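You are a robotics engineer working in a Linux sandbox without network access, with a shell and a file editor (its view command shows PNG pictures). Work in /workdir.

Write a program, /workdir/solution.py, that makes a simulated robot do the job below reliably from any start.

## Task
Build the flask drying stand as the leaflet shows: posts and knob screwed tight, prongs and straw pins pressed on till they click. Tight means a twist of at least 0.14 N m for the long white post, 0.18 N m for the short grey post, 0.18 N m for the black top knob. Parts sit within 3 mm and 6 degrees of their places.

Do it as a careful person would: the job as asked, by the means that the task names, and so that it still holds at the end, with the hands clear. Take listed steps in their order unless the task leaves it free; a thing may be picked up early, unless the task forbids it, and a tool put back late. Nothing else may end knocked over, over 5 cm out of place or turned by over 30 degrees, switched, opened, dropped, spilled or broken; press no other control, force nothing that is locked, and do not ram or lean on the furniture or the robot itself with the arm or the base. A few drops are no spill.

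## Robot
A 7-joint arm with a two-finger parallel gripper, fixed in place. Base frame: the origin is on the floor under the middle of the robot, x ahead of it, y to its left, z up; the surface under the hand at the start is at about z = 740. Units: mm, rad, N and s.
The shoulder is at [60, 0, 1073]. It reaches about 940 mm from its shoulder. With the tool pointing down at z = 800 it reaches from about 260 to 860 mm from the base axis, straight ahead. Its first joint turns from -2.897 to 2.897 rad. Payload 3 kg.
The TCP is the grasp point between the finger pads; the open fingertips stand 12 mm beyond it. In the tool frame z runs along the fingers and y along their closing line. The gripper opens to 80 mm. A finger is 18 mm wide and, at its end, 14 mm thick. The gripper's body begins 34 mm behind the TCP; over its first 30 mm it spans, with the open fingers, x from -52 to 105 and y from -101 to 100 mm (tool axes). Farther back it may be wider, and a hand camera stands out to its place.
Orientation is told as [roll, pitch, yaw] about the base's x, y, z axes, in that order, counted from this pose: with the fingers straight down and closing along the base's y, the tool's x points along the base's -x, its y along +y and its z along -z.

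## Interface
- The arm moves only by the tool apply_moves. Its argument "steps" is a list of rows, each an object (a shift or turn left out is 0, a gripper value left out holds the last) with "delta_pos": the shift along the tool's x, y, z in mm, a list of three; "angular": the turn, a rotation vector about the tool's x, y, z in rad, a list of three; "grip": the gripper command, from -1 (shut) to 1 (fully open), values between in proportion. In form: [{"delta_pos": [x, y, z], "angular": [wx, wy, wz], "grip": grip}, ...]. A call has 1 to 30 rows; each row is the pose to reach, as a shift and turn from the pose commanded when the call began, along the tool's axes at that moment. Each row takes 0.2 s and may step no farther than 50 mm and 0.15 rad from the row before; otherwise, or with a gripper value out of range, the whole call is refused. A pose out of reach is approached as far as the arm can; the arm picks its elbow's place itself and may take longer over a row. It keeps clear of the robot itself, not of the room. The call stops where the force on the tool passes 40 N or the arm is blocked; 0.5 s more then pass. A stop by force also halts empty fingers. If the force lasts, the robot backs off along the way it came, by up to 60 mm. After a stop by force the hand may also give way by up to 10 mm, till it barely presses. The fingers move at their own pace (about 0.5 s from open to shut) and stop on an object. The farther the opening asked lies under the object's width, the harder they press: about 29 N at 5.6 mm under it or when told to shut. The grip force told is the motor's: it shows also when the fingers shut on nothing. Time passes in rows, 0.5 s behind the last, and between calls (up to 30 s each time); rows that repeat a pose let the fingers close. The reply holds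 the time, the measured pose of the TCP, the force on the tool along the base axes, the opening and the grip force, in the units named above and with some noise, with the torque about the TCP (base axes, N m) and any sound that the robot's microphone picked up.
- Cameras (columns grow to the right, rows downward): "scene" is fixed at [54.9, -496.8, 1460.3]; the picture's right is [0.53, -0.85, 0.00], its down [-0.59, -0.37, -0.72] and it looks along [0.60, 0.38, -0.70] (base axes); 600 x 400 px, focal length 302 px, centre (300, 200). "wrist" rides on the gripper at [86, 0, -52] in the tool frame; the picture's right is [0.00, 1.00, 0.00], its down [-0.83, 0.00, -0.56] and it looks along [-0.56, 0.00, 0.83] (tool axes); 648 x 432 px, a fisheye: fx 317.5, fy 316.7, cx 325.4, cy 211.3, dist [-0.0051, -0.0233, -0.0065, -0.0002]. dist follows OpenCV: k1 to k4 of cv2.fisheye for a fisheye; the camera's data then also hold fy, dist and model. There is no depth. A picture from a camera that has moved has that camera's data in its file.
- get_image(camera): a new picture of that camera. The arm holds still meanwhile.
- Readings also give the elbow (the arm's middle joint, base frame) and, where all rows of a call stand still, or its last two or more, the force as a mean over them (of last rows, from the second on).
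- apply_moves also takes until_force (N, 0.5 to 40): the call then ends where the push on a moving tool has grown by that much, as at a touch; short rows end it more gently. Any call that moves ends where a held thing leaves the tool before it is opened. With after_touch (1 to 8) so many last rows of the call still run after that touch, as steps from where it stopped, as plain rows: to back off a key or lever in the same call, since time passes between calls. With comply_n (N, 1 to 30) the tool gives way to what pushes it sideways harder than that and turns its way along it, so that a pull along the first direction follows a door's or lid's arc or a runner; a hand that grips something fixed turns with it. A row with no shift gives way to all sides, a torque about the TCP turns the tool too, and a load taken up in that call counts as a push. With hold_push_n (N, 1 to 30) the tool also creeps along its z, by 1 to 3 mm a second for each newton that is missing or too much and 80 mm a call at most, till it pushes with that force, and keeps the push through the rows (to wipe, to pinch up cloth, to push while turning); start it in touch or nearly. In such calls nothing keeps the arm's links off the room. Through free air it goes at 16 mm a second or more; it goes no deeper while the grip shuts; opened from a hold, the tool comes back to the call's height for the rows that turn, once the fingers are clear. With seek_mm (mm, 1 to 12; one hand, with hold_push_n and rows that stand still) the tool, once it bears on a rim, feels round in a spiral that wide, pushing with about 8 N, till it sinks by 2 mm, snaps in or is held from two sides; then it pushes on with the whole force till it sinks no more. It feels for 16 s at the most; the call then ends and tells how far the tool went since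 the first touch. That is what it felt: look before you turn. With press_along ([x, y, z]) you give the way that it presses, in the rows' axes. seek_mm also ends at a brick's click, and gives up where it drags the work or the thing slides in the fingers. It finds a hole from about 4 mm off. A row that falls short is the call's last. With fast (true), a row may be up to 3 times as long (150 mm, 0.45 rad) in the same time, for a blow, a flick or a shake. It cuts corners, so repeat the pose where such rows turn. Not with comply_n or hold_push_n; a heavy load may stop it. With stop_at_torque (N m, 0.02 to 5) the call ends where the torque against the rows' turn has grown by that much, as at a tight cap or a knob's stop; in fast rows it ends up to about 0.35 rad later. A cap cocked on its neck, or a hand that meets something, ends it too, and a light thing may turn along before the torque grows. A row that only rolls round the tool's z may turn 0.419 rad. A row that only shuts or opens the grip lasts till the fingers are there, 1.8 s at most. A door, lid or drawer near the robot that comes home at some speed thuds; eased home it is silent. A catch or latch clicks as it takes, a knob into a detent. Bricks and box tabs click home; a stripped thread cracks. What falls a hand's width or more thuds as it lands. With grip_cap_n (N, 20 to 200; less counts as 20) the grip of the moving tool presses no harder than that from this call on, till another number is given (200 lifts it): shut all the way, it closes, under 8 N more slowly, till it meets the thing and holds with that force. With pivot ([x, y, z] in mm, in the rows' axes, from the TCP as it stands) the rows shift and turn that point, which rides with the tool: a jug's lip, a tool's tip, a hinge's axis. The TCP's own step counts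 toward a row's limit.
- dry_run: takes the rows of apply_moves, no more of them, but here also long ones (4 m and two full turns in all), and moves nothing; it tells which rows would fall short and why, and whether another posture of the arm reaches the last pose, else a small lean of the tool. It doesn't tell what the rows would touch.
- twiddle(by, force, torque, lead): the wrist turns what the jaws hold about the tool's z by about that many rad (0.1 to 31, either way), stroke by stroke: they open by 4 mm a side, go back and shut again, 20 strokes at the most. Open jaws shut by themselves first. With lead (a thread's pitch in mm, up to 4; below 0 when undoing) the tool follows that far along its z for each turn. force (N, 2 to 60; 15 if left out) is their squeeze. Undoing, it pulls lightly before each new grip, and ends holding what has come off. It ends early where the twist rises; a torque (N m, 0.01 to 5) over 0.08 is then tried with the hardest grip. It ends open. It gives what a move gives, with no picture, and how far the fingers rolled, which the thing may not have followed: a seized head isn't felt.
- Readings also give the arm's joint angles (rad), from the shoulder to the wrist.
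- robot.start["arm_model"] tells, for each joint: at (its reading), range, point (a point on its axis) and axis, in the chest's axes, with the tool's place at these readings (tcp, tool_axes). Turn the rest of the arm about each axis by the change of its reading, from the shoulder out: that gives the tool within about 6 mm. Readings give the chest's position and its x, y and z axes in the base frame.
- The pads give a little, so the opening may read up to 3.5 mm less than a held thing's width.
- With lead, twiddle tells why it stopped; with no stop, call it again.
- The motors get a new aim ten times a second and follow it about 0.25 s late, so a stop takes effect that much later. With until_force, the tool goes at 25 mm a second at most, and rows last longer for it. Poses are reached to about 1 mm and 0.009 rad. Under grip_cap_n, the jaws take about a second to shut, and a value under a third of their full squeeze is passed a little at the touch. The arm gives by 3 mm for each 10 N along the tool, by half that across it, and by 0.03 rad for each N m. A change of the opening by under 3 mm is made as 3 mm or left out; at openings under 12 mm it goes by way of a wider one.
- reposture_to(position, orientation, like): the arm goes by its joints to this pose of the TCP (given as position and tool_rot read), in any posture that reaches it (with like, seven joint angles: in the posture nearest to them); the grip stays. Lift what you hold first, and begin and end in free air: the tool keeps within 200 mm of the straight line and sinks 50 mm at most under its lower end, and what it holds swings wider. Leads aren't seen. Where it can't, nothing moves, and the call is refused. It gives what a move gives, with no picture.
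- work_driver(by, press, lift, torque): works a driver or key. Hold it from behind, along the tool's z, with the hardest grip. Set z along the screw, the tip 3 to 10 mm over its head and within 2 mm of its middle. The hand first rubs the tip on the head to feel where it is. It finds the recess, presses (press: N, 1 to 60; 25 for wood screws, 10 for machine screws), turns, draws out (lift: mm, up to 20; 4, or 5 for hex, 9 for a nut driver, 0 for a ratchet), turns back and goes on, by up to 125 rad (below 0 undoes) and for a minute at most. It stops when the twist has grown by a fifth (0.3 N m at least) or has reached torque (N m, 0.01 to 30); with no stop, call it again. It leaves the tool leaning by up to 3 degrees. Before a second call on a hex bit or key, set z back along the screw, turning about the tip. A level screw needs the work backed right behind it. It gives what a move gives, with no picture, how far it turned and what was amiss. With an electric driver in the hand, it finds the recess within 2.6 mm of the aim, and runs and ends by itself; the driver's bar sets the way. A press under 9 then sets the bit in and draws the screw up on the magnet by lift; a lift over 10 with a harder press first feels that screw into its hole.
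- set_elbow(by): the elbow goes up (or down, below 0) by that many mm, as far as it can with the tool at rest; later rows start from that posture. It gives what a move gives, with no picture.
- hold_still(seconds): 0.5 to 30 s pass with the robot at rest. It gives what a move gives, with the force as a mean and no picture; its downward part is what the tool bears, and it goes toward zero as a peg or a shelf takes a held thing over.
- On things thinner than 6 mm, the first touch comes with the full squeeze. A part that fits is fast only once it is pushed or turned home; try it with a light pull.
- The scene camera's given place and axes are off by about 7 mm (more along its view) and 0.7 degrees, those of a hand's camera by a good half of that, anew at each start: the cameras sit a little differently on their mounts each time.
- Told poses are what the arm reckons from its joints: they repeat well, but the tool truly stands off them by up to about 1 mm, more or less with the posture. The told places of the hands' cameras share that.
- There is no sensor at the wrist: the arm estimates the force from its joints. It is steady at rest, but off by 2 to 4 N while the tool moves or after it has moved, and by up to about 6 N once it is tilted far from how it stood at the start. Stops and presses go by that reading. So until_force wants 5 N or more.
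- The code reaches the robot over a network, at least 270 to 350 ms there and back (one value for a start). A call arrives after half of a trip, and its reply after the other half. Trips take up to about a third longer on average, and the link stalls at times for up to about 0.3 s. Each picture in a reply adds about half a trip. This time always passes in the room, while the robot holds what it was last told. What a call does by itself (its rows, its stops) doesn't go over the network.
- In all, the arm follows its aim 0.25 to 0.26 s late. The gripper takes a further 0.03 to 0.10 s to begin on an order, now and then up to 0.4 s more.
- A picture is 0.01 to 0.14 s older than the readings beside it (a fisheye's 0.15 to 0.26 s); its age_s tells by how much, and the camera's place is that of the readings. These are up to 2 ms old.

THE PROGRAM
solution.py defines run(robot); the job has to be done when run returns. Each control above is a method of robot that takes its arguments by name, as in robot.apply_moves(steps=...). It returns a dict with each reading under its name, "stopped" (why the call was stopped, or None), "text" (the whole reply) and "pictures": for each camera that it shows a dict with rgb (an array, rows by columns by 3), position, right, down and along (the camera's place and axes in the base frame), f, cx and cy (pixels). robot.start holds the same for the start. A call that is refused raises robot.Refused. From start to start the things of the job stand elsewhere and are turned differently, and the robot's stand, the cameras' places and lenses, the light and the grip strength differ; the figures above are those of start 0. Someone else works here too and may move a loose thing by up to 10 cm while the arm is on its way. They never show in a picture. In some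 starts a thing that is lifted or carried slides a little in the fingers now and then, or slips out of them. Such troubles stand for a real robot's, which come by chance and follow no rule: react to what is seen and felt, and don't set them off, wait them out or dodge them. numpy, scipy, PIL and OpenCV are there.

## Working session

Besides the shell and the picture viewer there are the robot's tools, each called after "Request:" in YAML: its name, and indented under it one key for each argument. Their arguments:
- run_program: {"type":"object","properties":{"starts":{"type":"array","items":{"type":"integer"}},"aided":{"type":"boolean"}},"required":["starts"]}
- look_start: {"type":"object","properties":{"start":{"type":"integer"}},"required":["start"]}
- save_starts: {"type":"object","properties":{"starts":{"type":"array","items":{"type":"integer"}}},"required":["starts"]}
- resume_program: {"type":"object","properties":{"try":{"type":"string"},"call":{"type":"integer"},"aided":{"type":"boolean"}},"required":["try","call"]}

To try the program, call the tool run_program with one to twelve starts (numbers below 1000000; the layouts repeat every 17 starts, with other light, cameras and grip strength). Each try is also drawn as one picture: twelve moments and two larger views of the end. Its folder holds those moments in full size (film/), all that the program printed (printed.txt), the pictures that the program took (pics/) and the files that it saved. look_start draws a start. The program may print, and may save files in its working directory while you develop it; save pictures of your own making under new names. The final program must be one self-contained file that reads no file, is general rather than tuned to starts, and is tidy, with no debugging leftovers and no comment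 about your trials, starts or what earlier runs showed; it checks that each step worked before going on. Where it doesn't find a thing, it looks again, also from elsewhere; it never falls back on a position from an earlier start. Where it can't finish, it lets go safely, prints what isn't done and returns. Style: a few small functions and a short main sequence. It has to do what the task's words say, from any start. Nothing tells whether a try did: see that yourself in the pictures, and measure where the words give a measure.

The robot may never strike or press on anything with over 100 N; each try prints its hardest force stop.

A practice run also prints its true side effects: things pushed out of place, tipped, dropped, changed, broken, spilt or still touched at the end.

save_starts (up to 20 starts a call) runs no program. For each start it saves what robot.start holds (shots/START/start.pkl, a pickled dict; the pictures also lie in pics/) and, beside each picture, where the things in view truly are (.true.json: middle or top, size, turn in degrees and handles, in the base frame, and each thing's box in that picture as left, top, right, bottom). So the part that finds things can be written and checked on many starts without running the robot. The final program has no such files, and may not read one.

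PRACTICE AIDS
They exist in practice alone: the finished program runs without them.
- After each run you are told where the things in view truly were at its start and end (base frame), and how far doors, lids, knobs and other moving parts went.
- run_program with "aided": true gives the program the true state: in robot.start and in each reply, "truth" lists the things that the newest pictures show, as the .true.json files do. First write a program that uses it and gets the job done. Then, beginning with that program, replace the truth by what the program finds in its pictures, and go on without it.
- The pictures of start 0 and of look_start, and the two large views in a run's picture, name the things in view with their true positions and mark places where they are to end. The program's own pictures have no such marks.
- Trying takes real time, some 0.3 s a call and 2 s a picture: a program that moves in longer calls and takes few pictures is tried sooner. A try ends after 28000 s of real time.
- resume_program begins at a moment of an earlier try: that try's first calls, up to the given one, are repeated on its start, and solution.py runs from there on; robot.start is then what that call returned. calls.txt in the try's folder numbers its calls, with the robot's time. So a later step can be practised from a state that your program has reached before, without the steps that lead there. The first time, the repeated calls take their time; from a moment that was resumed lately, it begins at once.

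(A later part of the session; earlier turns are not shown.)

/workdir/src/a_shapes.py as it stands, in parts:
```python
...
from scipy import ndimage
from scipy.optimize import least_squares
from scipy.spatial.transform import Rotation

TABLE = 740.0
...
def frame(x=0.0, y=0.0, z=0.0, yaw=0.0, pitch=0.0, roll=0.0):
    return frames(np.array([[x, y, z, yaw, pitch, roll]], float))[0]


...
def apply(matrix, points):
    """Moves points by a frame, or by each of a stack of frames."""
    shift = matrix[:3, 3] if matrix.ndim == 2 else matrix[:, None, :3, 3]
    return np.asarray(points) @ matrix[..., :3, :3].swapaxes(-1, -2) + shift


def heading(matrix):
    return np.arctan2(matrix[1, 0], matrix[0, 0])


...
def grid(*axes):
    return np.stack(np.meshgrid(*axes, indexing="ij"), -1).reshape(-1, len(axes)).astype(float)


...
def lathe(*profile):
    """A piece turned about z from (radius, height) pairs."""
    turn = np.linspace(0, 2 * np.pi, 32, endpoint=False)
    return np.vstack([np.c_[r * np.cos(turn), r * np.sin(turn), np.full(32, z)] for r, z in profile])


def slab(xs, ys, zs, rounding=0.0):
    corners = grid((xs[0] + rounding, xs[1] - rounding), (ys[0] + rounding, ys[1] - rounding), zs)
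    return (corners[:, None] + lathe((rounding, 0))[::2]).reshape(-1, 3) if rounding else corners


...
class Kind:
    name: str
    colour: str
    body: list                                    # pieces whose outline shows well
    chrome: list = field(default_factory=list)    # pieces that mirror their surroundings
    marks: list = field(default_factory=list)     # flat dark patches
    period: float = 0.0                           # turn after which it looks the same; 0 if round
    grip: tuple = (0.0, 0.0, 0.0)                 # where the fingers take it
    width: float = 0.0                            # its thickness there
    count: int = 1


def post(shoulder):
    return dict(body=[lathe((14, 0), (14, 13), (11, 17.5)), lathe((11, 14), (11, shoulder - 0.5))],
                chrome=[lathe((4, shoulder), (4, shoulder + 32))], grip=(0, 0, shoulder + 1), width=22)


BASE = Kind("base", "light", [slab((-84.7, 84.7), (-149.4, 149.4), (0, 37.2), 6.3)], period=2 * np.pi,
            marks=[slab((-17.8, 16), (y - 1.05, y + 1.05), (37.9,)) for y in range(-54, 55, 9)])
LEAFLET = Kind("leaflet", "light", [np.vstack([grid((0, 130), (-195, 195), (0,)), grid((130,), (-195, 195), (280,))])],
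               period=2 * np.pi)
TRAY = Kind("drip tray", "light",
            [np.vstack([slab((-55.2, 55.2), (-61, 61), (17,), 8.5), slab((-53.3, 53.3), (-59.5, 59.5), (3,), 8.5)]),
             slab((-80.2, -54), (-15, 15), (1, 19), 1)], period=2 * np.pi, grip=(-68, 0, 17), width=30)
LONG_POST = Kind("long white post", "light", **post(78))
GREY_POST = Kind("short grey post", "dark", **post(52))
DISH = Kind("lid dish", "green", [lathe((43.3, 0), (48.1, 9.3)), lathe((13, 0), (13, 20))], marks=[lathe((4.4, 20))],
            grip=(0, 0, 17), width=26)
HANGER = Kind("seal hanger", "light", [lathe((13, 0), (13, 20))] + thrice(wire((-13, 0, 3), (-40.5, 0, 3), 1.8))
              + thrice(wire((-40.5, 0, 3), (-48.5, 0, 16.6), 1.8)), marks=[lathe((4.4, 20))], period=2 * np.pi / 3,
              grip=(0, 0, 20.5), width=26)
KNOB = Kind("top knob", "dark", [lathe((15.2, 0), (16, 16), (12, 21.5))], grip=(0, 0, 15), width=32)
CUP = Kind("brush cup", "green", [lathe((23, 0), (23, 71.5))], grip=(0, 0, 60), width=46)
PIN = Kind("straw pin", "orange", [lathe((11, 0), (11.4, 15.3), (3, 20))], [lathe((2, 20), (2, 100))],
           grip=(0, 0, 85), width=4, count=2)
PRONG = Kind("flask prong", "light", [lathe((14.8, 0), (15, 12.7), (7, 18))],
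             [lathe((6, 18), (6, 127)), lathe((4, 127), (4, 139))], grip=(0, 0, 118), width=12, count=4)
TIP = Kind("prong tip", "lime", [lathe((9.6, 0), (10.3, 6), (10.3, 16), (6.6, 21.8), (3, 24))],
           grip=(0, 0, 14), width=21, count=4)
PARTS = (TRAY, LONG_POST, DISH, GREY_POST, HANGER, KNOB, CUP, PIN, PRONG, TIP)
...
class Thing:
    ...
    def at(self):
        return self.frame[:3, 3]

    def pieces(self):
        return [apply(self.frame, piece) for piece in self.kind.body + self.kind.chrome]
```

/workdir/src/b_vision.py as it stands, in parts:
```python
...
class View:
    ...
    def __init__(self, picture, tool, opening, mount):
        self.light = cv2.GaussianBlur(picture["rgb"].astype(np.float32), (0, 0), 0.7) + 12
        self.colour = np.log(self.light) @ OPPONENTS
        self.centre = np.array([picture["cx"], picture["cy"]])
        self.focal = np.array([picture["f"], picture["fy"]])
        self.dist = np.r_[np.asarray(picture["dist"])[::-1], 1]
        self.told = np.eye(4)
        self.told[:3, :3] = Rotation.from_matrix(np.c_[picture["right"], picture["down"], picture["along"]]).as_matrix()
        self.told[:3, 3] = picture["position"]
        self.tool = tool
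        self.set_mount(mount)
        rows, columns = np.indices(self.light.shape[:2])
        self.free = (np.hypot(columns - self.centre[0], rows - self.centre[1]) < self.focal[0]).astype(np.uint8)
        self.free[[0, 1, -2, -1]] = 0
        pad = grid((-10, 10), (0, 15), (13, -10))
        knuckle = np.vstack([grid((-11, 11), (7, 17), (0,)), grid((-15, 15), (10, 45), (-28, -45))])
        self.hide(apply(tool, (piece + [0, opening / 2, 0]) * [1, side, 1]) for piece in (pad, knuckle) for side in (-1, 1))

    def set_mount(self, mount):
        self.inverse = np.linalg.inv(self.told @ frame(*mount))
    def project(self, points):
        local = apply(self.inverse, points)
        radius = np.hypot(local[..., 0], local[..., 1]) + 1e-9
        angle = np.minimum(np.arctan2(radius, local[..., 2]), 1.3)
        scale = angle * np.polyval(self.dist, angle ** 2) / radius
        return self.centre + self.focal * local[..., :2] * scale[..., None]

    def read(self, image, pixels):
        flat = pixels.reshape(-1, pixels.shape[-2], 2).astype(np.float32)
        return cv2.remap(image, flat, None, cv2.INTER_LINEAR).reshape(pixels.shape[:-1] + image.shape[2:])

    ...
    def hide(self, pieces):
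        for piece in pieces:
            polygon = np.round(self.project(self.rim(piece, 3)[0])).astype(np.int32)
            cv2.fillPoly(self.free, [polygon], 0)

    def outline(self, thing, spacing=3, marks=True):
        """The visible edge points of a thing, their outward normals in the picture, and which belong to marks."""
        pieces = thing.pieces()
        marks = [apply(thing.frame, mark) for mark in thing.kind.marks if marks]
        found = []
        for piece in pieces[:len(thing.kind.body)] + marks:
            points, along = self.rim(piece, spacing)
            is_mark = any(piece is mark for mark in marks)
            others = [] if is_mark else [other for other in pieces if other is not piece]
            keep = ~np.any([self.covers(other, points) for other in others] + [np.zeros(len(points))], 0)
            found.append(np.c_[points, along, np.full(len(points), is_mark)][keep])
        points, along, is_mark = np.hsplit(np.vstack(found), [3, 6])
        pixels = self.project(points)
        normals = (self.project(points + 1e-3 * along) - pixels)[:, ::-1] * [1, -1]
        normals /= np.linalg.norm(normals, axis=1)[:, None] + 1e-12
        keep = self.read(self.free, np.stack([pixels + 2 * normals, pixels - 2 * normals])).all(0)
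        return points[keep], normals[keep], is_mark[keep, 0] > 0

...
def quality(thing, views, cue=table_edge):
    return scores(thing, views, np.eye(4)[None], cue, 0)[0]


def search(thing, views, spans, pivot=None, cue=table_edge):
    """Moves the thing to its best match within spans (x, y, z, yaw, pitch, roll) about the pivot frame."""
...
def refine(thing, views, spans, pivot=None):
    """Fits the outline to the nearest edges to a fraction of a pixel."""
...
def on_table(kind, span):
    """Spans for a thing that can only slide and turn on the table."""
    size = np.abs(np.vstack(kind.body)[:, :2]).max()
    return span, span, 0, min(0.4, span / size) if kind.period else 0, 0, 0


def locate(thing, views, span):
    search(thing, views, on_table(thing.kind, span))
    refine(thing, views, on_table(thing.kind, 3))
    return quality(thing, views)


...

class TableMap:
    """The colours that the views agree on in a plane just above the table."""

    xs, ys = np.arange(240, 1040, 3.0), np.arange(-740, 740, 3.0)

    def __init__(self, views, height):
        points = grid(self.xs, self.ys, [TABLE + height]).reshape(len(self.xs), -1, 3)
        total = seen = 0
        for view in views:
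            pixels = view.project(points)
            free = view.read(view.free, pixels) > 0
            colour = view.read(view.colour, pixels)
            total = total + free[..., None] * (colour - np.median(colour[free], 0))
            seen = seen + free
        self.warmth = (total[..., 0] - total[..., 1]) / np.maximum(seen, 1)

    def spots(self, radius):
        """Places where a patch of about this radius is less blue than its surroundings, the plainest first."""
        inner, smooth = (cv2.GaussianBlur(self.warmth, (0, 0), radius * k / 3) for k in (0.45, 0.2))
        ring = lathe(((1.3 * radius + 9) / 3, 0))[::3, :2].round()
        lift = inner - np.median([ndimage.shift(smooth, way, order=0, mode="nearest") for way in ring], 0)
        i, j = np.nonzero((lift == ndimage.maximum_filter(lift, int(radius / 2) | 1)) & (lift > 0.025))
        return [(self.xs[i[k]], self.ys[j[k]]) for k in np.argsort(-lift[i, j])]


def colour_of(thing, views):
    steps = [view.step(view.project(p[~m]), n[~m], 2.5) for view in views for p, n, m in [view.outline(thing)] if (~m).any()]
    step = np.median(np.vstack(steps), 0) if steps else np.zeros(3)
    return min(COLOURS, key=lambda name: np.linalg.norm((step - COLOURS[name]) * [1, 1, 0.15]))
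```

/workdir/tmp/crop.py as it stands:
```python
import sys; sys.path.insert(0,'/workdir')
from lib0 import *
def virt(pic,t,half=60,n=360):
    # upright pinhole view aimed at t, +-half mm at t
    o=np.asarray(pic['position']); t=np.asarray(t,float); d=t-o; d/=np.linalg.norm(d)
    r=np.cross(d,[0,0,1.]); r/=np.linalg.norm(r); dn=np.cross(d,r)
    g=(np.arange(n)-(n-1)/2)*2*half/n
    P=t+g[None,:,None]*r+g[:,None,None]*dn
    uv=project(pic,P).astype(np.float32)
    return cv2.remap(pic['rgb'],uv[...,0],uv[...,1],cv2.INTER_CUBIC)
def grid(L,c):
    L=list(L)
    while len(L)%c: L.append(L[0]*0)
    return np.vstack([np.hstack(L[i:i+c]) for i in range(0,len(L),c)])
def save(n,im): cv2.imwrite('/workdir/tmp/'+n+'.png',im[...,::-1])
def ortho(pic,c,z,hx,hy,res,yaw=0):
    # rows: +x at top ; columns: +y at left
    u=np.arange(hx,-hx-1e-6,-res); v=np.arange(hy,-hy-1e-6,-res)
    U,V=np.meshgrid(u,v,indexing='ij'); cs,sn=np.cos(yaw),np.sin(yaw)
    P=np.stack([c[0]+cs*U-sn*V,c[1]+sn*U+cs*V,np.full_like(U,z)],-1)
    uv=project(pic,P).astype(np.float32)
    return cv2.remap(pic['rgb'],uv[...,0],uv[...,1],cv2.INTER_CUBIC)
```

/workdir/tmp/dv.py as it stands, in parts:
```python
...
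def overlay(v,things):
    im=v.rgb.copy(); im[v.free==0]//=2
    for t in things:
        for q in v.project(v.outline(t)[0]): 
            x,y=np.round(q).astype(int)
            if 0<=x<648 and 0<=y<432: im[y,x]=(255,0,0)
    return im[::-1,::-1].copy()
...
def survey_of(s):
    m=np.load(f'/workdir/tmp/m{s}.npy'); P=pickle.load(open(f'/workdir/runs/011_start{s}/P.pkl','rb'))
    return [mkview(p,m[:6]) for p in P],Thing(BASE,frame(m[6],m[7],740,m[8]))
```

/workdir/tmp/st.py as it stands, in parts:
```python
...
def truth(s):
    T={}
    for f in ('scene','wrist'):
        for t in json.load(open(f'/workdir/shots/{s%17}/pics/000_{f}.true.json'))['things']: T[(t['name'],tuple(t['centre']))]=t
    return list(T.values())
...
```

```bash
cd /workdir && python - <<'E'
import re
a=open('src/a_shapes.py').read()
a=a.replace('''BASE = Kind("base", "light", [slab((-84.7, 84.7), (-149.4, 149.4), (0, 37.2), 6.3)], period=2 * np.pi,
            marks=[slab((-17.8, 16), (y - 1.05, y + 1.05), (37.9,)) for y in range(-54, 55, 9)])
LEAFLET = Kind("leaflet", "light", [np.vstack([grid((0, 130), (-195, 195), (0,)), grid((130,), (-195, 195), (280,))])],
               period=2 * np.pi)
''','''STUDS = [(40, 0), (-58, 56), (-58, -56), (45, 112), (45, -112), (-45, 112), (-45, -112)]
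BASE = Kind("base", "light", [slab((-84.7, 84.7), (-149.4, 149.4), (0, 37.2), 6.3)],
            [lathe((4, 38), (4, 51)) + [*stud, 0] for stud in STUDS] + [lathe((28, 38), (28, 50)) + [-50, 0, 0]],
            marks=[slab((-17.8, 16), (y - 1.05, y + 1.05), (37.9,)) for y in range(-54, 55, 9)], period=2 * np.pi)
LEAFLET = Kind("leaflet", "light", [np.vstack([slab((0, 1), (-211, 211), (0,)), slab((135, 136), (-211, 211), (267,))])],
               period=2 * np.pi)
''')
a=a.replace("    chrome: list = field(default_factory=list)    # pieces that mirror their surroundings","    faint: list = field(default_factory=list)     # pieces that are hard to see, such as chrome")
a=a.replace("chrome=[","faint=[").replace("self.kind.chrome","self.kind.faint")
open('src/a_shapes.py','w').write(a)
b=open('src/b_vision.py').read()
b=b.replace('''        self.hide(apply(tool, (piece + [0, opening / 2, 0]) * [1, side, 1]) for piece in (pad, knuckle) for side in (-1, 1))
''','''        self.hide(apply(tool, (piece + [0, opening / 2, 0]) * [1, side, 1]) for piece in (pad, knuckle) for side in (-1, 1))
        self.past_fingers = self.free
''')
b=b.replace('''    def outline(self''','''    def look_past(self, things):
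        """Leaves these things, and no others, out of the free pixels."""
        self.free = self.past_fingers.copy()
        self.hide(piece for thing in things for piece in thing.pieces())

    def outline(self''')
open('src/b_vision.py','w').write(b)
E
cd tmp && cat > t7.py <<'E'
from dv import *
import time
from scipy.optimize import linear_sum_assignment
NAMES={'green prong tip':TIP,'brush cup':CUP,'green lid dish':DISH,'flask prong':PRONG,'straw pin':PIN,'long white post':LONG_POST,'short grey post':GREY_POST,'white drip tray':TRAY,'black top knob':KNOB,'seal hanger':HANGER}
for s in range(1,13):
    V,B=survey_of(s); V=V[:6]; t0=time.time()
    for v in V: v.look_past([B])
    L=Thing(LEAFLET,B.frame@frame(145,20,0)); search(L,V,(50,70,0,0.25,0,0)); refine(L,V,(3,3,0,.02,0,0)); ql=quality(L,V)
    for v in V: v.look_past([B,L])
    M={h:TableMap(V,h) for h in (10,30)}
    S={(h,r):np.array(M[h].spots(r)) for h in M for r in (12,23,50)}
    print(s,L.at-B.at,np.degrees(heading(L.frame)).round(1),round(ql,2),{k:len(v) for k,v in S.items()},round(time.time()-t0,1))
    for t in truth(s):
        k=NAMES[t['name']]
        if k in (TIP,PIN) : keys=[(10,12)]
        else: keys=list(S)
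        out=[]
        for key in keys:
            d=np.linalg.norm(S[key]-t['centre'][:2],axis=1); out.append((int(d.min()),int(d.argmin())))
        if s<5 or out[0][0]>8: print('    ',k.name,out)
E
python t7.py
```

```text
1 [169.04  14.23   0.  ] 2.8 0.63 {(10, 12): 144, (10, 23): 87, (10, 50): 34, (30, 12): 194, (30, 23): 83, (30, 50): 35} 1.0
     drip tray [(56, 18), (48, 12), (19, 2), (52, 23), (48, 13), (18, 0)]
     prong tip [(2, 4)]
     prong tip [(3, 5)]
     prong tip [(2, 2)]
     prong tip [(2, 3)]
     brush cup [(13, 40), (16, 29), (31, 15), (17, 38), (10, 28), (21, 14)]
     lid dish [(40, 29), (31, 20), (1, 3), (24, 70), (29, 25), (8, 4)]
     seal hanger [(4, 10), (14, 9), (8, 8), (13, 146), (26, 15), (24, 11)]
     flask prong [(9, 14), (6, 16), (5, 17), (19, 30), (22, 24), (29, 24)]
     flask prong [(1, 12), (1, 24), (7, 27), (14, 15), (14, 16), (14, 29)]
     flask prong [(2, 9), (2, 13), (2, 16), (11, 20), (8, 19), (14, 21)]
     flask prong [(2, 7), (2, 11), (2, 19), (21, 22), (14, 20), (14, 20)]
     straw pin [(3, 0)]
     straw pin [(1, 1)]
     long white post [(7, 11), (1, 10), (15, 5), (9, 25), (9, 8), (9, 6)]
     short grey post [(4, 28), (3, 28), (64, 10), (2, 27), (3, 31), (59, 18)]
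2 [178.82   0.79   0.  ] 0.4 0.45 {(10, 12): 153, (10, 23): 84, (10, 50): 37, (30, 12): 187, (30, 23): 84, (30, 50): 36} 0.8
     drip tray [(60, 33), (54, 23), (40, 4), (38, 143), (46, 9), (27, 4)]
     prong tip [(1, 5)]
     prong tip [(2, 4)]
     prong tip [(0, 2)]
     prong tip [(2, 3)]
     brush cup [(13, 39), (2, 28), (31, 10), (23, 39), (23, 14), (22, 6)]
     lid dish [(39, 31), (33, 17), (2, 3), (27, 76), (29, 22), (9, 3)]
     seal hanger [(13, 13), (14, 18), (10, 13), (16, 20), (16, 23), (19, 13)]
     flask prong [(3, 9), (3, 8), (3, 11), (17, 23), (20, 15), (14, 14)]
     flask prong [(3, 16), (5, 14), (9, 17), (12, 25), (15, 26), (108, 28)]
     flask prong [(3, 14), (1, 22), (3, 28), (3, 26), (3, 31), (158, 24)]
     flask prong [(5, 17), (3, 13), (7, 12), (15, 32), (22, 28), (101, 7)]
     straw pin [(2, 1)]
     straw pin [(6, 0)]
     long white post [(4, 15), (1, 15), (5, 14), (5, 17), (1, 12), (2, 11)]
     short grey post [(6, 21), (2, 24), (10, 20), (8, 21), (8, 25), (4, 17)]
3 [173.24 -24.38   0.  ] -0.9 0.57 {(10, 12): 202, (10, 23): 109, (10, 50): 41, (30, 12): 228, (30, 23): 104, (30, 50): 34} 0.9
     drip tray [(60, 18), (48, 22), (34, 4), (48, 25), (43, 20), (45, 5)]
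     prong tip [(0, 5)]
     prong tip [(1, 4)]
     prong tip [(1, 3)]
     prong tip [(2, 2)]
     brush cup [(10, 37), (2, 34), (24, 14), (16, 46), (10, 27), (13, 10)]
     lid dish [(40, 26), (32, 18), (2, 3), (28, 54), (26, 39), (2, 4)]
     seal hanger [(16, 15), (11, 13), (14, 8), (3, 20), (2, 22), (12, 13)]
     flask prong [(1, 9), (1, 15), (4, 24), (5, 24), (10, 26), (13, 22)]
     flask prong [(2, 13), (1, 23), (5, 28), (13, 18), (13, 21), (14, 25)]
     flask prong [(3, 8), (2, 10), (8, 19), (7, 33), (10, 31), (11, 26)]
     flask prong [(4, 10), (1, 16), (4, 21), (12, 23), (14, 29), (21, 24)]
     straw pin [(2, 0)]
     straw pin [(1, 1)]
     long white post [(7, 12), (3, 9), (13, 10), (15, 27), (12, 13), (10, 11)]
     short grey post [(3, 28), (2, 36), (77, 15), (2, 29), (1, 36), (76, 17)]
4 [118.57  45.78   0.  ] -1.5 0.46 {(10, 12): 183, (10, 23): 111, (10, 50): 40, (30, 12): 201, (30, 23): 107, (30, 50): 37} 0.9
     drip tray [(60, 19), (53, 12), (25, 2), (46, 41), (51, 31), (22, 2)]
     prong tip [(2, 5)]
     prong tip [(2, 3)]
     prong tip [(2, 4)]
     prong tip [(2, 2)]
     brush cup [(7, 40), (8, 30), (25, 12), (15, 57), (14, 30), (14, 11)]
     lid dish [(39, 32), (31, 24), (1, 4), (19, 73), (26, 25), (8, 5)]
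     seal hanger [(3, 26), (11, 22), (18, 9), (19, 20), (22, 17), (34, 13)]
     flask prong [(2, 14), (1, 19), (5, 24), (8, 33), (3, 36), (3, 27)]
     flask prong [(7, 21), (1, 17), (4, 15), (10, 34), (14, 34), (15, 22)]
     flask prong [(3, 13), (1, 15), (13, 20), (7, 23), (9, 22), (27, 20)]
     flask prong [(2, 11), (2, 20), (2, 21), (5, 26), (6, 32), (5, 24)]
     straw pin [(3, 0)]
     straw pin [(3, 1)]
     long white post [(3, 16), (3, 21), (78, 9), (0, 19), (4, 11), (63, 13)]
     short grey post [(3, 33), (3, 34), (17, 31), (6, 36), (2, 39), (6, 28)]
5 [169.64 -17.52   0.  ] 2.2 0.51 {(10, 12): 209, (10, 23): 96, (10, 50): 41, (30, 12): 229, (30, 23): 101, (30, 50): 36} 0.9
     drip tray [(54, 108), (54, 14), (40, 4), (36, 186), (51, 18), (31, 3)]
     brush cup [(12, 53), (2, 38), (38, 21), (12, 75), (2, 21), (14, 16)]
     lid dish [(41, 30), (31, 28), (1, 8), (26, 74), (19, 28), (14, 9)]
     seal hanger [(11, 24), (14, 20), (11, 12), (14, 165), (26, 19), (32, 15)]
6 [146.3   57.07   0.  ] -9.6 0.51 {(10, 12): 231, (10, 23): 117, (10, 50): 47, (30, 12): 252, (30, 23): 113, (30, 50): 44} 0.8
     drip tray [(60, 22), (54, 12), (24, 0), (50, 36), (49, 17), (36, 2)]
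     brush cup [(12, 98), (6, 41), (10, 23), (15, 57), (6, 31), (6, 19)]
     lid dish [(40, 42), (28, 33), (2, 11), (29, 94), (26, 34), (8, 12)]
     seal hanger [(13, 25), (12, 23), (12, 20), (16, 27), (18, 29), (20, 22)]
7 [149.58 -25.74   0.  ] 7.7 0.65 {(10, 12): 205, (10, 23): 107, (10, 50): 42, (30, 12): 218, (30, 23): 106, (30, 50): 41} 0.8
     drip tray [(56, 19), (52, 9), (25, 4), (44, 170), (54, 16), (21, 2)]
     brush cup [(13, 44), (3, 33), (15, 13), (12, 88), (13, 29), (5, 11)]
     lid dish [(40, 31), (31, 23), (4, 5), (22, 122), (30, 38), (4, 6)]
     seal hanger [(16, 16), (13, 21), (13, 16), (9, 18), (5, 21), (9, 16)]
8 [106.54 -68.03   0.  ] -0.7 0.29 {(10, 12): 147, (10, 23): 84, (10, 50): 37, (30, 12): 171, (30, 23): 96, (30, 50): 38} 0.6
     drip tray [(55, 23), (52, 18), (26, 3), (50, 29), (49, 16), (18, 4)]
     brush cup [(12, 41), (6, 26), (15, 13), (12, 42), (3, 15), (9, 10)]
     lid dish [(41, 34), (33, 14), (1, 2), (27, 61), (33, 29), (2, 2)]
     flask prong [(12, 16), (6, 9), (5, 15), (13, 31), (25, 20), (22, 26)]
9 [175.35  -9.36   0.  ] -0.1 0.59 {(10, 12): 203, (10, 23): 111, (10, 50): 41, (30, 12): 209, (30, 23): 103, (30, 50): 39} 0.7
     drip tray [(46, 193), (47, 7), (28, 1), (51, 19), (51, 11), (22, 0)]
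     brush cup [(13, 36), (6, 30), (25, 15), (7, 59), (5, 27), (14, 11)]
     lid dish [(34, 39), (31, 25), (8, 5), (6, 87), (2, 30), (27, 5)]
     flask prong [(9, 14), (5, 15), (82, 0), (18, 29), (15, 26), (110, 12)]
10 [169.61  10.22   0.  ] -0.0 0.59 {(10, 12): 225, (10, 23): 107, (10, 50): 42, (30, 12): 241, (30, 23): 96, (30, 50): 42} 0.6
     drip tray [(50, 164), (50, 17), (23, 2), (21, 136), (51, 15), (23, 1)]
     brush cup [(14, 58), (2, 40), (28, 24), (8, 107), (10, 42), (14, 19)]
     lid dish [(40, 47), (33, 19), (1, 5), (31, 58), (21, 25), (14, 3)]
     long white post [(10, 14), (2, 15), (13, 21), (17, 50), (19, 21), (11, 22)]
11 [179.6   -1.19   0.  ] 0.1 0.51 {(10, 12): 183, (10, 23): 100, (10, 50): 43, (30, 12): 197, (30, 23): 99, (30, 50): 34} 0.6
     drip tray [(60, 21), (54, 19), (22, 2), (51, 27), (42, 16), (16, 3)]
     brush cup [(11, 67), (12, 31), (5, 29), (7, 91), (11, 22), (5, 15)]
     lid dish [(41, 29), (31, 23), (1, 4), (29, 94), (26, 34), (4, 5)]
     seal hanger [(19, 15), (12, 18), (12, 18), (10, 22), (12, 17), (18, 20)]
12 [180.46   0.41   0.  ] 0.2 0.57 {(10, 12): 156, (10, 23): 83, (10, 50): 38, (30, 12): 191, (30, 23): 88, (30, 50): 37} 0.6
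     drip tray [(57, 17), (50, 8), (26, 1), (50, 18), (49, 6), (11, 0)]
     brush cup [(9, 34), (15, 27), (36, 23), (12, 28), (13, 27), (21, 18)]
     lid dish [(41, 24), (32, 17), (4, 4), (27, 90), (28, 25), (8, 4)]
     seal hanger [(11, 8), (13, 15), (10, 11), (16, 7), (10, 15), (12, 11)]
```

```bash
cd /workdir/tmp && cat > t8.py <<'E'
from dv import *
Ls=[]
for s in range(1,13):
    V,B=survey_of(s); V=V[:6]
    for v in V: v.look_past([B])
    out=[]
    for cue in (table_edge,any_edge):
      for seed in ((145,0),(145,-50),(145,50)):
        L=Thing(LEAFLET,B.frame@frame(*seed,0)); search(L,V,(50,60,0,0.22,0,0),cue=cue); refine(L,V,(3,3,0,.02,0,0)); out.append((round(quality(L,V,any_edge),2),*np.round(L.at-B.at)[:2],np.degrees(heading(L.frame)).round(1)))
        if s==8 and seed[1]==0: Ls+=[overlay(V[i],[L]) for i in (3,4,5)]
    print(s,np.array(out).tolist())
save('a',tile(Ls,3))
E
python t8.py
```

```text
1 [[0.88, 169.0, 14.0, 2.8], [0.88, 169.0, 14.0, 2.8], [0.88, 169.0, 14.0, 2.8], [0.88, 169.0, 14.0, 2.8], [0.88, 169.0, 14.0, 2.8], [0.88, 169.0, 14.0, 2.8]]
2 [[0.84, 179.0, 1.0, 0.4], [0.84, 179.0, 1.0, 0.4], [0.84, 179.0, 1.0, 0.4], [0.85, 179.0, 0.0, 0.5], [0.85, 179.0, 0.0, 0.5], [0.85, 179.0, 0.0, 0.5]]
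3 [[0.86, 173.0, -24.0, -0.9], [0.86, 173.0, -24.0, -0.9], [0.86, 173.0, -24.0, -0.9], [0.86, 173.0, -24.0, -0.9], [0.86, 173.0, -24.0, -0.9], [0.86, 173.0, -24.0, -0.9]]
4 [[0.82, 119.0, 46.0, -1.5], [0.81, 118.0, 44.0, -1.4], [0.83, 119.0, 46.0, -1.5], [0.82, 119.0, 46.0, -1.5], [0.51, 132.0, 30.0, 3.7], [0.82, 119.0, 46.0, -1.5]]
5 [[0.87, 170.0, -18.0, 2.2], [0.87, 170.0, -18.0, 2.2], [0.87, 170.0, -18.0, 2.2], [0.87, 170.0, -17.0, 2.2], [0.87, 170.0, -17.0, 2.2], [0.87, 170.0, -17.0, 2.2]]
6 [[0.78, 146.0, 57.0, -9.6], [0.55, 143.0, 38.0, -9.6], [0.78, 146.0, 57.0, -9.6], [0.78, 146.0, 57.0, -9.6], [0.46, 118.0, 16.0, 16.4], [0.78, 146.0, 57.0, -9.6]]
7 [[0.87, 150.0, -26.0, 7.7], [0.87, 150.0, -26.0, 7.7], [0.87, 150.0, -26.0, 7.7], [0.88, 150.0, -26.0, 7.7], [0.87, 150.0, -26.0, 7.7], [0.87, 150.0, -26.0, 7.7]]
8 [[0.76, 106.0, -68.0, -0.6], [0.71, 103.0, -71.0, 0.1], [0.43, 143.0, 35.0, -11.9], [0.76, 107.0, -69.0, -0.5], [0.76, 107.0, -69.0, -0.5], [0.45, 127.0, 50.0, -17.7]]
9 [[0.84, 175.0, -9.0, -0.1], [0.84, 175.0, -9.0, -0.1], [0.84, 175.0, -9.0, -0.1], [0.84, 175.0, -9.0, -0.1], [0.84, 175.0, -9.0, -0.1], [0.84, 175.0, -9.0, -0.1]]
10 [[0.86, 170.0, 10.0, -0.0], [0.86, 170.0, 10.0, -0.0], [0.86, 170.0, 10.0, -0.0], [0.86, 170.0, 10.0, -0.0], [0.86, 170.0, 10.0, -0.0], [0.86, 170.0, 10.0, -0.0]]
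11 [[0.89, 180.0, -1.0, 0.1], [0.89, 180.0, -1.0, 0.1], [0.89, 180.0, -1.0, 0.1], [0.89, 180.0, -1.0, 0.1], [0.89, 180.0, -1.0, 0.1], [0.89, 180.0, -1.0, 0.1]]
12 [[0.79, 180.0, 0.0, 0.2], [0.79, 180.0, 0.0, 0.2], [0.79, 180.0, 0.0, 0.2], [0.79, 181.0, 0.0, 0.2], [0.79, 181.0, 0.0, 0.2], [0.79, 181.0, 0.0, 0.2]]
```

View /workdir/tmp/a.png

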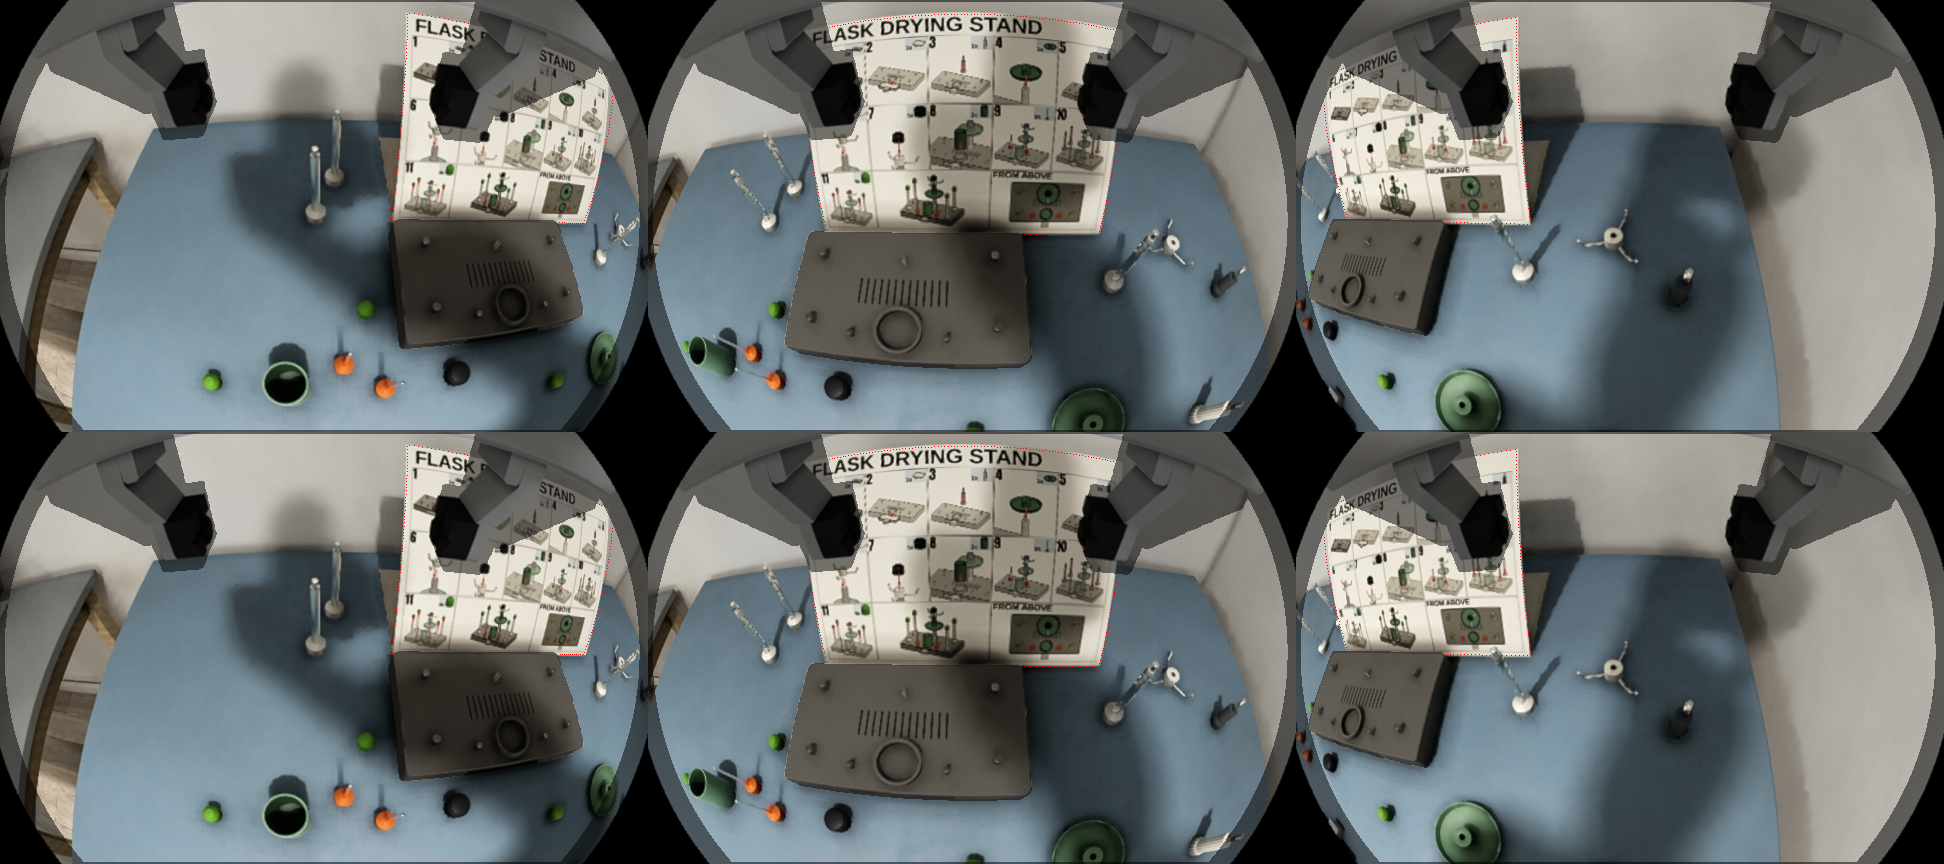

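```bash
cd /workdir && python - <<'E'
a=open('src/a_shapes.py').read()
a=a.replace("from scipy.optimize import least_squares\n","from scipy.optimize import least_squares, linear_sum_assignment\nfrom scipy.spatial import ConvexHull, cKDTree\n")
open('src/a_shapes.py','w').write(a)
b=open('src/b_vision.py').read()
i=b.index("class TableMap:")
b=b[:i]+'''class TableMap:
    """How much less blue than the table the views show each place of a plane just above it."""

    xs, ys = np.arange(240, 1040, 3.0), np.arange(-740, 740, 3.0)

    def __init__(self, views, height):
        points = grid(self.xs, self.ys, [TABLE + height]).reshape(len(self.xs), -1, 3)
        total = seen = 0
        for view in views:
            pixels = view.project(points)
            free = view.read(view.free, pixels) > 0
            warmth = view.read(view.colour[..., 0] - view.colour[..., 1], pixels)
            total = total + free * (warmth - np.percentile(warmth[free], 30))
            seen = seen + free
        self.warmth = total / np.maximum(seen, 1)

    def spots(self, radius):
        """Places where a patch of about this radius stands out from bare table, the plainest first."""
        inner, smooth = (cv2.GaussianBlur(self.warmth, (0, 0), radius * k / 3) for k in (0.45, 0.2))
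        ring = lathe(((1.3 * radius + 9) / 3, 0))[::3, :2].round()
        around = np.median([ndimage.shift(smooth, way, order=0, mode="nearest") for way in ring], 0)
        lift = inner - around
        i, j = np.nonzero((lift == ndimage.maximum_filter(lift, int(radius / 2) | 1)) & (lift > 0.025) & (around < 0.2))
        return [(self.xs[i[k]], self.ys[j[k]]) for k in np.argsort(-lift[i, j])]


def colour_misfit(thing, views):
    steps = [view.step(view.project(p[~m]), n[~m], 2.5) for view in views for p, n, m in [view.outline(thing)] if (~m).any()]
    step = np.median(np.vstack(steps), 0) if steps else np.zeros(3)
    return step
'''
open('src/b_vision.py','w').write(b)
E
cd tmp && cat >> dv.py <<'E'

NAMES={'green prong tip':TIP,'brush cup':CUP,'green lid dish':DISH,'flask prong':PRONG,'straw pin':PIN,'long white post':LONG_POST,'short grey post':GREY_POST,'white drip tray':TRAY,'black top knob':KNOB,'seal hanger':HANGER}
E
cat > t7.py <<'E'
from dv import *
import time
R={}
for s in range(1,13):
    V,B=survey_of(s); V=V[:6]; t0=time.time()
    for v in V: v.look_past([B])
    C=[Thing(LEAFLET,B.frame@frame(145,y,0)) for y in (-50,0,50)]
    for c in C: locate(c,V,50)
    L=max(C,key=lambda c:quality(c,V,any_edge))
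    for v in V: v.look_past([B,L])
    M=TableMap(V,10)
    S={r:np.array(M.spots(r)) for r in (13,23,50)}
    print(s,L.at-B.at,np.degrees(heading(L.frame)).round(1),{k:len(v) for k,v in S.items()},round(time.time()-t0,1))
    for t in truth(s):
        k=NAMES[t['name']]; r={CUP:23,DISH:50,TRAY:50}.get(k,13)
        d=np.linalg.norm(S[r]-t['centre'][:2],axis=1); R.setdefault(k.name,[]).append((int(d.min()),int(d.argmin())))
for k in R: print(k,R[k])
E
python t7.py
```

```text
1 [169.08  14.2    0.  ] 2.8 {13: 113, 23: 73, 50: 28} 0.8
2 [178.83   0.72   0.  ] 0.4 {13: 116, 23: 58, 50: 28} 0.7
3 [173.24 -24.37   0.  ] -0.9 {13: 132, 23: 70, 50: 32} 0.8
4 [118.55  46.15   0.  ] -1.5 {13: 116, 23: 67, 50: 34} 0.8
5 [169.63 -17.51   0.  ] 2.2 {13: 118, 23: 63, 50: 33} 1.0
6 [146.34  57.18   0.  ] -9.6 {13: 144, 23: 79, 50: 38} 0.9
7 [149.58 -25.75   0.  ] 7.7 {13: 125, 23: 72, 50: 34} 0.9
8 [106.57 -68.14   0.  ] -0.7 {13: 116, 23: 65, 50: 31} 0.7
9 [175.35  -9.34   0.  ] -0.1 {13: 128, 23: 78, 50: 35} 0.9
10 [169.65  10.19   0.  ] -0.0 {13: 127, 23: 67, 50: 33} 0.7
11 [179.63  -0.86   0.  ] 0.0 {13: 105, 23: 65, 50: 35} 0.8
12 [180.44   0.43   0.  ] 0.2 {13: 124, 23: 71, 50: 32} 0.8
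drip tray [(16, 2), (40, 3), (34, 4), (25, 3), (40, 4), (24, 0), (25, 4), (26, 4), (25, 1), (23, 2), (22, 2), (26, 2)]
prong tip [(2, 4), (3, 5), (2, 2), (2, 3), (1, 5), (2, 4), (0, 3), (2, 2), (0, 5), (1, 4), (1, 3), (2, 2), (2, 5), (2, 3), (2, 4), (2, 2), (0, 2), (2, 3), (2, 4), (1, 5), (1, 5), (2, 4), (2, 2), (2, 3), (2, 5), (1, 2), (1, 4), (1, 3), (1, 3), (2, 5), (2, 2), (2, 4), (5, 3), (4, 2), (5, 5), (4, 4), (3, 2), (3, 4), (1, 5), (2, 3), (2, 5), (2, 4), (2, 3), (0, 2), (1, 5), (0, 4), (2, 2), (2, 3)]
brush cup [(16, 28), (2, 27), (2, 27), (8, 26), (2, 28), (6, 33), (3, 26), (6, 25), (6, 25), (2, 32), (12, 27), (15, 26)]
lid dish [(2, 4), (2, 2), (2, 3), (1, 4), (2, 6), (2, 12), (4, 5), (1, 2), (8, 5), (1, 6), (1, 3), (2, 4)]
seal hanger [(16, 11), (13, 12), (16, 14), (3, 21), (11, 20), (9, 23), (16, 15), (8, 18), (7, 17), (11, 21), (19, 13), (11, 10)]
flask prong [(9, 14), (1, 13), (2, 10), (1, 8), (5, 7), (3, 14), (2, 11), (6, 15), (1, 10), (2, 13), (2, 9), (7, 12), (2, 11), (4, 16), (3, 12), (2, 10), (4, 15), (2, 18), (2, 12), (1, 16), (2, 21), (5, 27), (2, 9), (7, 16), (3, 10), (1, 8), (4, 7), (1, 9), (7, 15), (3, 16), (4, 13), (2, 10), (5, 15), (5, 10), (6, 12), (4, 20), (5, 17), (7, 20), (6, 14), (5, 22), (3, 10), (5, 15), (5, 9), (3, 12), (1, 14), (6, 12), (3, 19), (4, 8)]
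straw pin [(3, 0), (1, 1), (2, 1), (2, 0), (2, 1), (1, 0), (3, 0), (3, 1), (1, 1), (3, 0), (2, 0), (2, 1), (1, 1), (3, 0), (1, 0), (3, 1), (5, 0), (5, 1), (1, 0), (2, 1), (2, 0), (2, 1), (2, 0), (3, 1)]
long white post [(7, 12), (4, 13), (5, 11), (0, 14), (5, 13), (3, 22), (17, 12), (3, 14), (1, 16), (4, 12), (3, 11), (3, 9)]
short grey post [(4, 27), (6, 21), (3, 27), (3, 28), (2, 25), (3, 34), (0, 27), (2, 27), (4, 23), (3, 31), (2, 22), (5, 35)]
```

```bash
cd /workdir/tmp && cat > t5.py <<'E'
from dv import *
Ls=[]
for s in (1,6):
    V,B=survey_of(s); V=V[:6]
    for v in V: v.look_past([B])
    C=[Thing(LEAFLET,B.frame@frame(145,y,0)) for y in (-50,0,50)]
    for c in C: locate(c,V,50)
    L=max(C,key=lambda c:quality(c,V,any_edge))
    for v in V: v.look_past([B,L])
    M=TableMap(V,10); im=np.clip(60+M.warmth*450,0,255).astype(np.uint8)[::-1,::-1]; im=cv2.cvtColor(cv2.resize(im,None,fx=2,fy=2),cv2.COLOR_GRAY2RGB)
    for n,(x,y) in enumerate(M.spots(13)): cv2.circle(im,(int((M.ys[-1]-y)/1.5),int((M.xs[-1]-x)/1.5)),3,(255,0,0) if n<40 else (255,255,0),-1)
    Ls.append(im)
save('a',tile(Ls,2))
E
python t5.py
```

```text
(no output)
```

View /workdir/tmp/a.png

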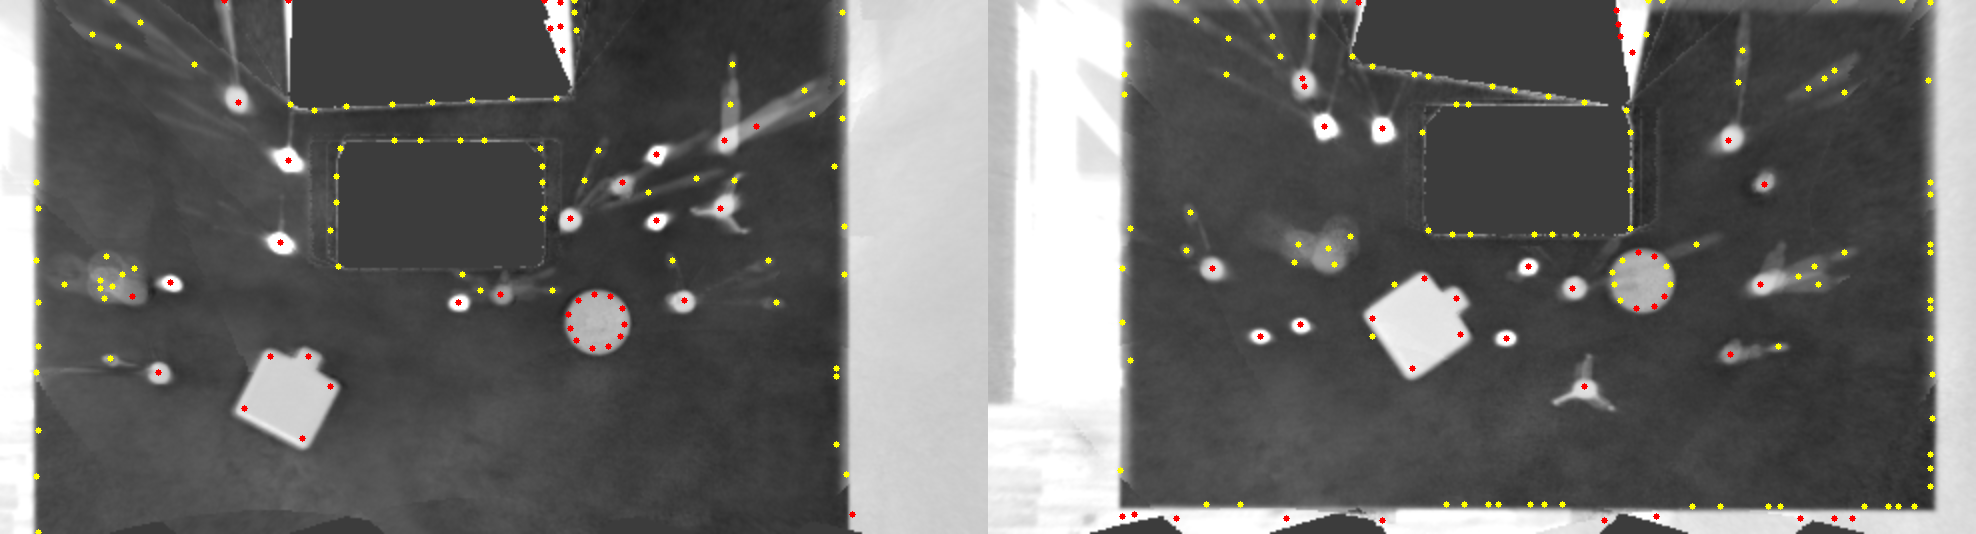

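```bash
cd /workdir && python - <<'E'
a=open('src/a_shapes.py').read()
a=a.replace('''slab((135, 136), (-211, 211), (267,))])],
               period=2 * np.pi)''','''slab((135, 136), (-211, 211), (267,))])],
               [np.vstack([slab((8, 200), (-208, 208), (0,)), slab((138, 139), (-208, 208), (262,))])], period=2 * np.pi)''')
open('src/a_shapes.py','w').write(a)
b=open('src/b_vision.py').read()
b=b.replace('''        around = np.median([ndimage.shift(smooth, way, order=0, mode="nearest") for way in ring], 0)
        lift = inner - around
''','''        lift = inner - np.percentile([ndimage.shift(smooth, way, order=0, mode="nearest") for way in ring], 70, 0)
''').replace(" & (lift > 0.025) & (around < 0.2))"," & (lift > 0.025))")
open('src/b_vision.py','w').write(b)
E
cd tmp && cat > t7.py <<'E'
from dv import *
import time
R={}; OUT=[]
for s in range(1,13):
    V,B=survey_of(s); V=V[:6]; t0=time.time()
    for v in V: v.look_past([B])
    C=[Thing(LEAFLET,B.frame@frame(145,y,0)) for y in (-50,0,50)]
    for c in C: locate(c,V,50)
    L=max(C,key=lambda c:quality(c,V,any_edge))
    for v in V: v.look_past([B,L])
    M=TableMap(V,10)
    S={r:np.array(M.spots(r)) for r in (13,23,50)}
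    print(s,L.at-B.at,np.degrees(heading(L.frame)).round(1),{k:len(v) for k,v in S.items()},round(time.time()-t0,1))
    T=truth(s)
    for t in T:
        k=NAMES[t['name']]; r={CUP:23,DISH:50,TRAY:50}.get(k,13)
        d=np.linalg.norm(S[r]-t['centre'][:2],axis=1); R.setdefault(k.name,[]).append((int(d.min()),int(d.argmin())))
    for k in PARTS:
        r={CUP:23,DISH:50,TRAY:50}.get(k,13)
        for sp in S[r][:45 if r<50 else 15]:
            C=[Thing(k,frame(*sp,740,yaw)) for yaw in (np.arange(0,k.period,0.6) if k.period else [0])]
            for c in C: search(c,V,on_table(k,max(r*0.8,16)))
            c=max(C,key=lambda c:quality(c,V)); q=quality(c,V)
            if q>0.2:
                refine(c,V,on_table(k,3)); d=[np.linalg.norm(c.at[:2]-t['centre'][:2]) for t in T]; j=np.argmin(d)
                OUT.append((s,k.name,NAMES[T[j]['name']].name if d[j]<25 else '-',d[j],quality(c,V),quality(c,V,any_edge),colour_misfit(c,V),c.at.copy()))
    print('   ',time.time()-t0)
for k in R: print(k,R[k])
pickle.dump(OUT,open('det.pkl','wb'))
E
time python t7.py
```

```text
1 [169.1   14.61   0.  ] 2.8 {13: 83, 23: 50, 50: 19} 0.8
    42.32081079483032
2 [178.9    0.85   0.  ] 0.5 {13: 92, 23: 53, 50: 25} 0.6
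    41.376049757003784
3 [173.27 -24.     0.  ] -0.9 {13: 121, 23: 63, 50: 22} 0.6
    39.3386344909668
4 [118.59  46.04   0.  ] -1.5 {13: 100, 23: 67, 50: 25} 0.6
    40.431633949279785
5 [169.7  -17.08   0.  ] 2.0 {13: 127, 23: 59, 50: 23} 1.1
    45.396992921829224
6 [146.23  57.42   0.  ] -9.7 {13: 145, 23: 77, 50: 34} 0.6
    42.64607381820679
7 [149.57 -25.6    0.  ] 7.7 {13: 113, 23: 66, 50: 26} 0.9
    43.29631733894348
8 [106.6  -67.03   0.  ] -0.9 {13: 96, 23: 52, 50: 22} 0.6
    45.20260262489319
9 [175.37  -9.04   0.  ] -0.2 {13: 130, 23: 75, 50: 30} 0.7
    40.36628746986389
10 [169.65  10.21   0.  ] -0.1 {13: 128, 23: 70, 50: 27} 0.7
    47.34965753555298
11 [179.62  -1.03   0.  ] 0.0 {13: 110, 23: 64, 50: 23} 0.7
    47.13080859184265
12 [180.52   0.83   0.  ] 0.2 {13: 95, 23: 44, 50: 20} 0.7
    42.4735267162323
drip tray [(5, 3), (7, 4), (4, 4), (1, 3), (42, 3), (2, 2), (7, 3), (11, 2), (8, 3), (13, 3), (7, 4), (8, 3)]
prong tip [(2, 3), (3, 5), (2, 2), (2, 4), (1, 5), (2, 4), (0, 2), (2, 3), (0, 5), (1, 4), (1, 3), (2, 2), (2, 5), (2, 3), (2, 4), (2, 2), (0, 2), (2, 3), (2, 4), (1, 5), (1, 5), (2, 4), (2, 2), (2, 3), (2, 5), (1, 3), (1, 4), (1, 2), (1, 3), (2, 5), (2, 2), (2, 4), (3, 3), (4, 2), (5, 5), (4, 4), (3, 4), (3, 2), (1, 5), (1, 3), (2, 5), (1, 4), (1, 3), (0, 2), (1, 5), (0, 4), (3, 2), (2, 3)]
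brush cup [(18, 19), (5, 15), (8, 18), (20, 19), (5, 28), (9, 27), (16, 20), (11, 15), (7, 23), (8, 31), (8, 21), (9, 15)]
lid dish [(4, 2), (1, 1), (2, 2), (5, 2), (2, 2), (1, 3), (1, 2), (7, 1), (5, 2), (5, 2), (2, 2), (1, 2)]
seal hanger [(8, 10), (11, 13), (11, 13), (5, 13), (14, 15), (12, 17), (11, 12), (11, 13), (3, 11), (8, 16), (14, 22), (10, 8)]
flask prong [(6, 12), (1, 9), (2, 7), (3, 6), (3, 7), (1, 11), (2, 9), (3, 10), (2, 7), (2, 9), (2, 6), (5, 8), (2, 6), (4, 11), (3, 8), (4, 7), (1, 9), (1, 13), (2, 7), (1, 11), (5, 9), (4, 14), (2, 7), (5, 10), (3, 7), (5, 8), (1, 9), (5, 6), (9, 11), (7, 12), (4, 7), (5, 6), (4, 9), (2, 6), (3, 10), (1, 14), (2, 11), (2, 14), (12, 12), (5, 15), (3, 6), (2, 12), (1, 10), (3, 9), (1, 9), (6, 7), (2, 11), (4, 6)]
straw pin [(3, 0), (1, 1), (2, 0), (4, 1), (2, 0), (2, 1), (3, 0), (2, 1), (1, 1), (3, 0), (5, 1), (2, 0), (4, 1), (3, 0), (1, 0), (3, 1), (5, 0), (5, 1), (1, 0), (2, 1), (2, 0), (2, 1), (2, 0), (3, 1)]
long white post [(7, 8), (5, 12), (10, 10), (3, 10), (7, 8), (9, 15), (1, 10), (3, 9), (2, 13), (14, 13), (5, 11), (3, 10)]
short grey post [(3, 14), (8, 14), (2, 16), (3, 16), (1, 19), (2, 25), (6, 16), (2, 15), (4, 15), (5, 23), (4, 14), (5, 15)]
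real	8m39.070s
user	8m38.942s
sys	0m0.552s
```

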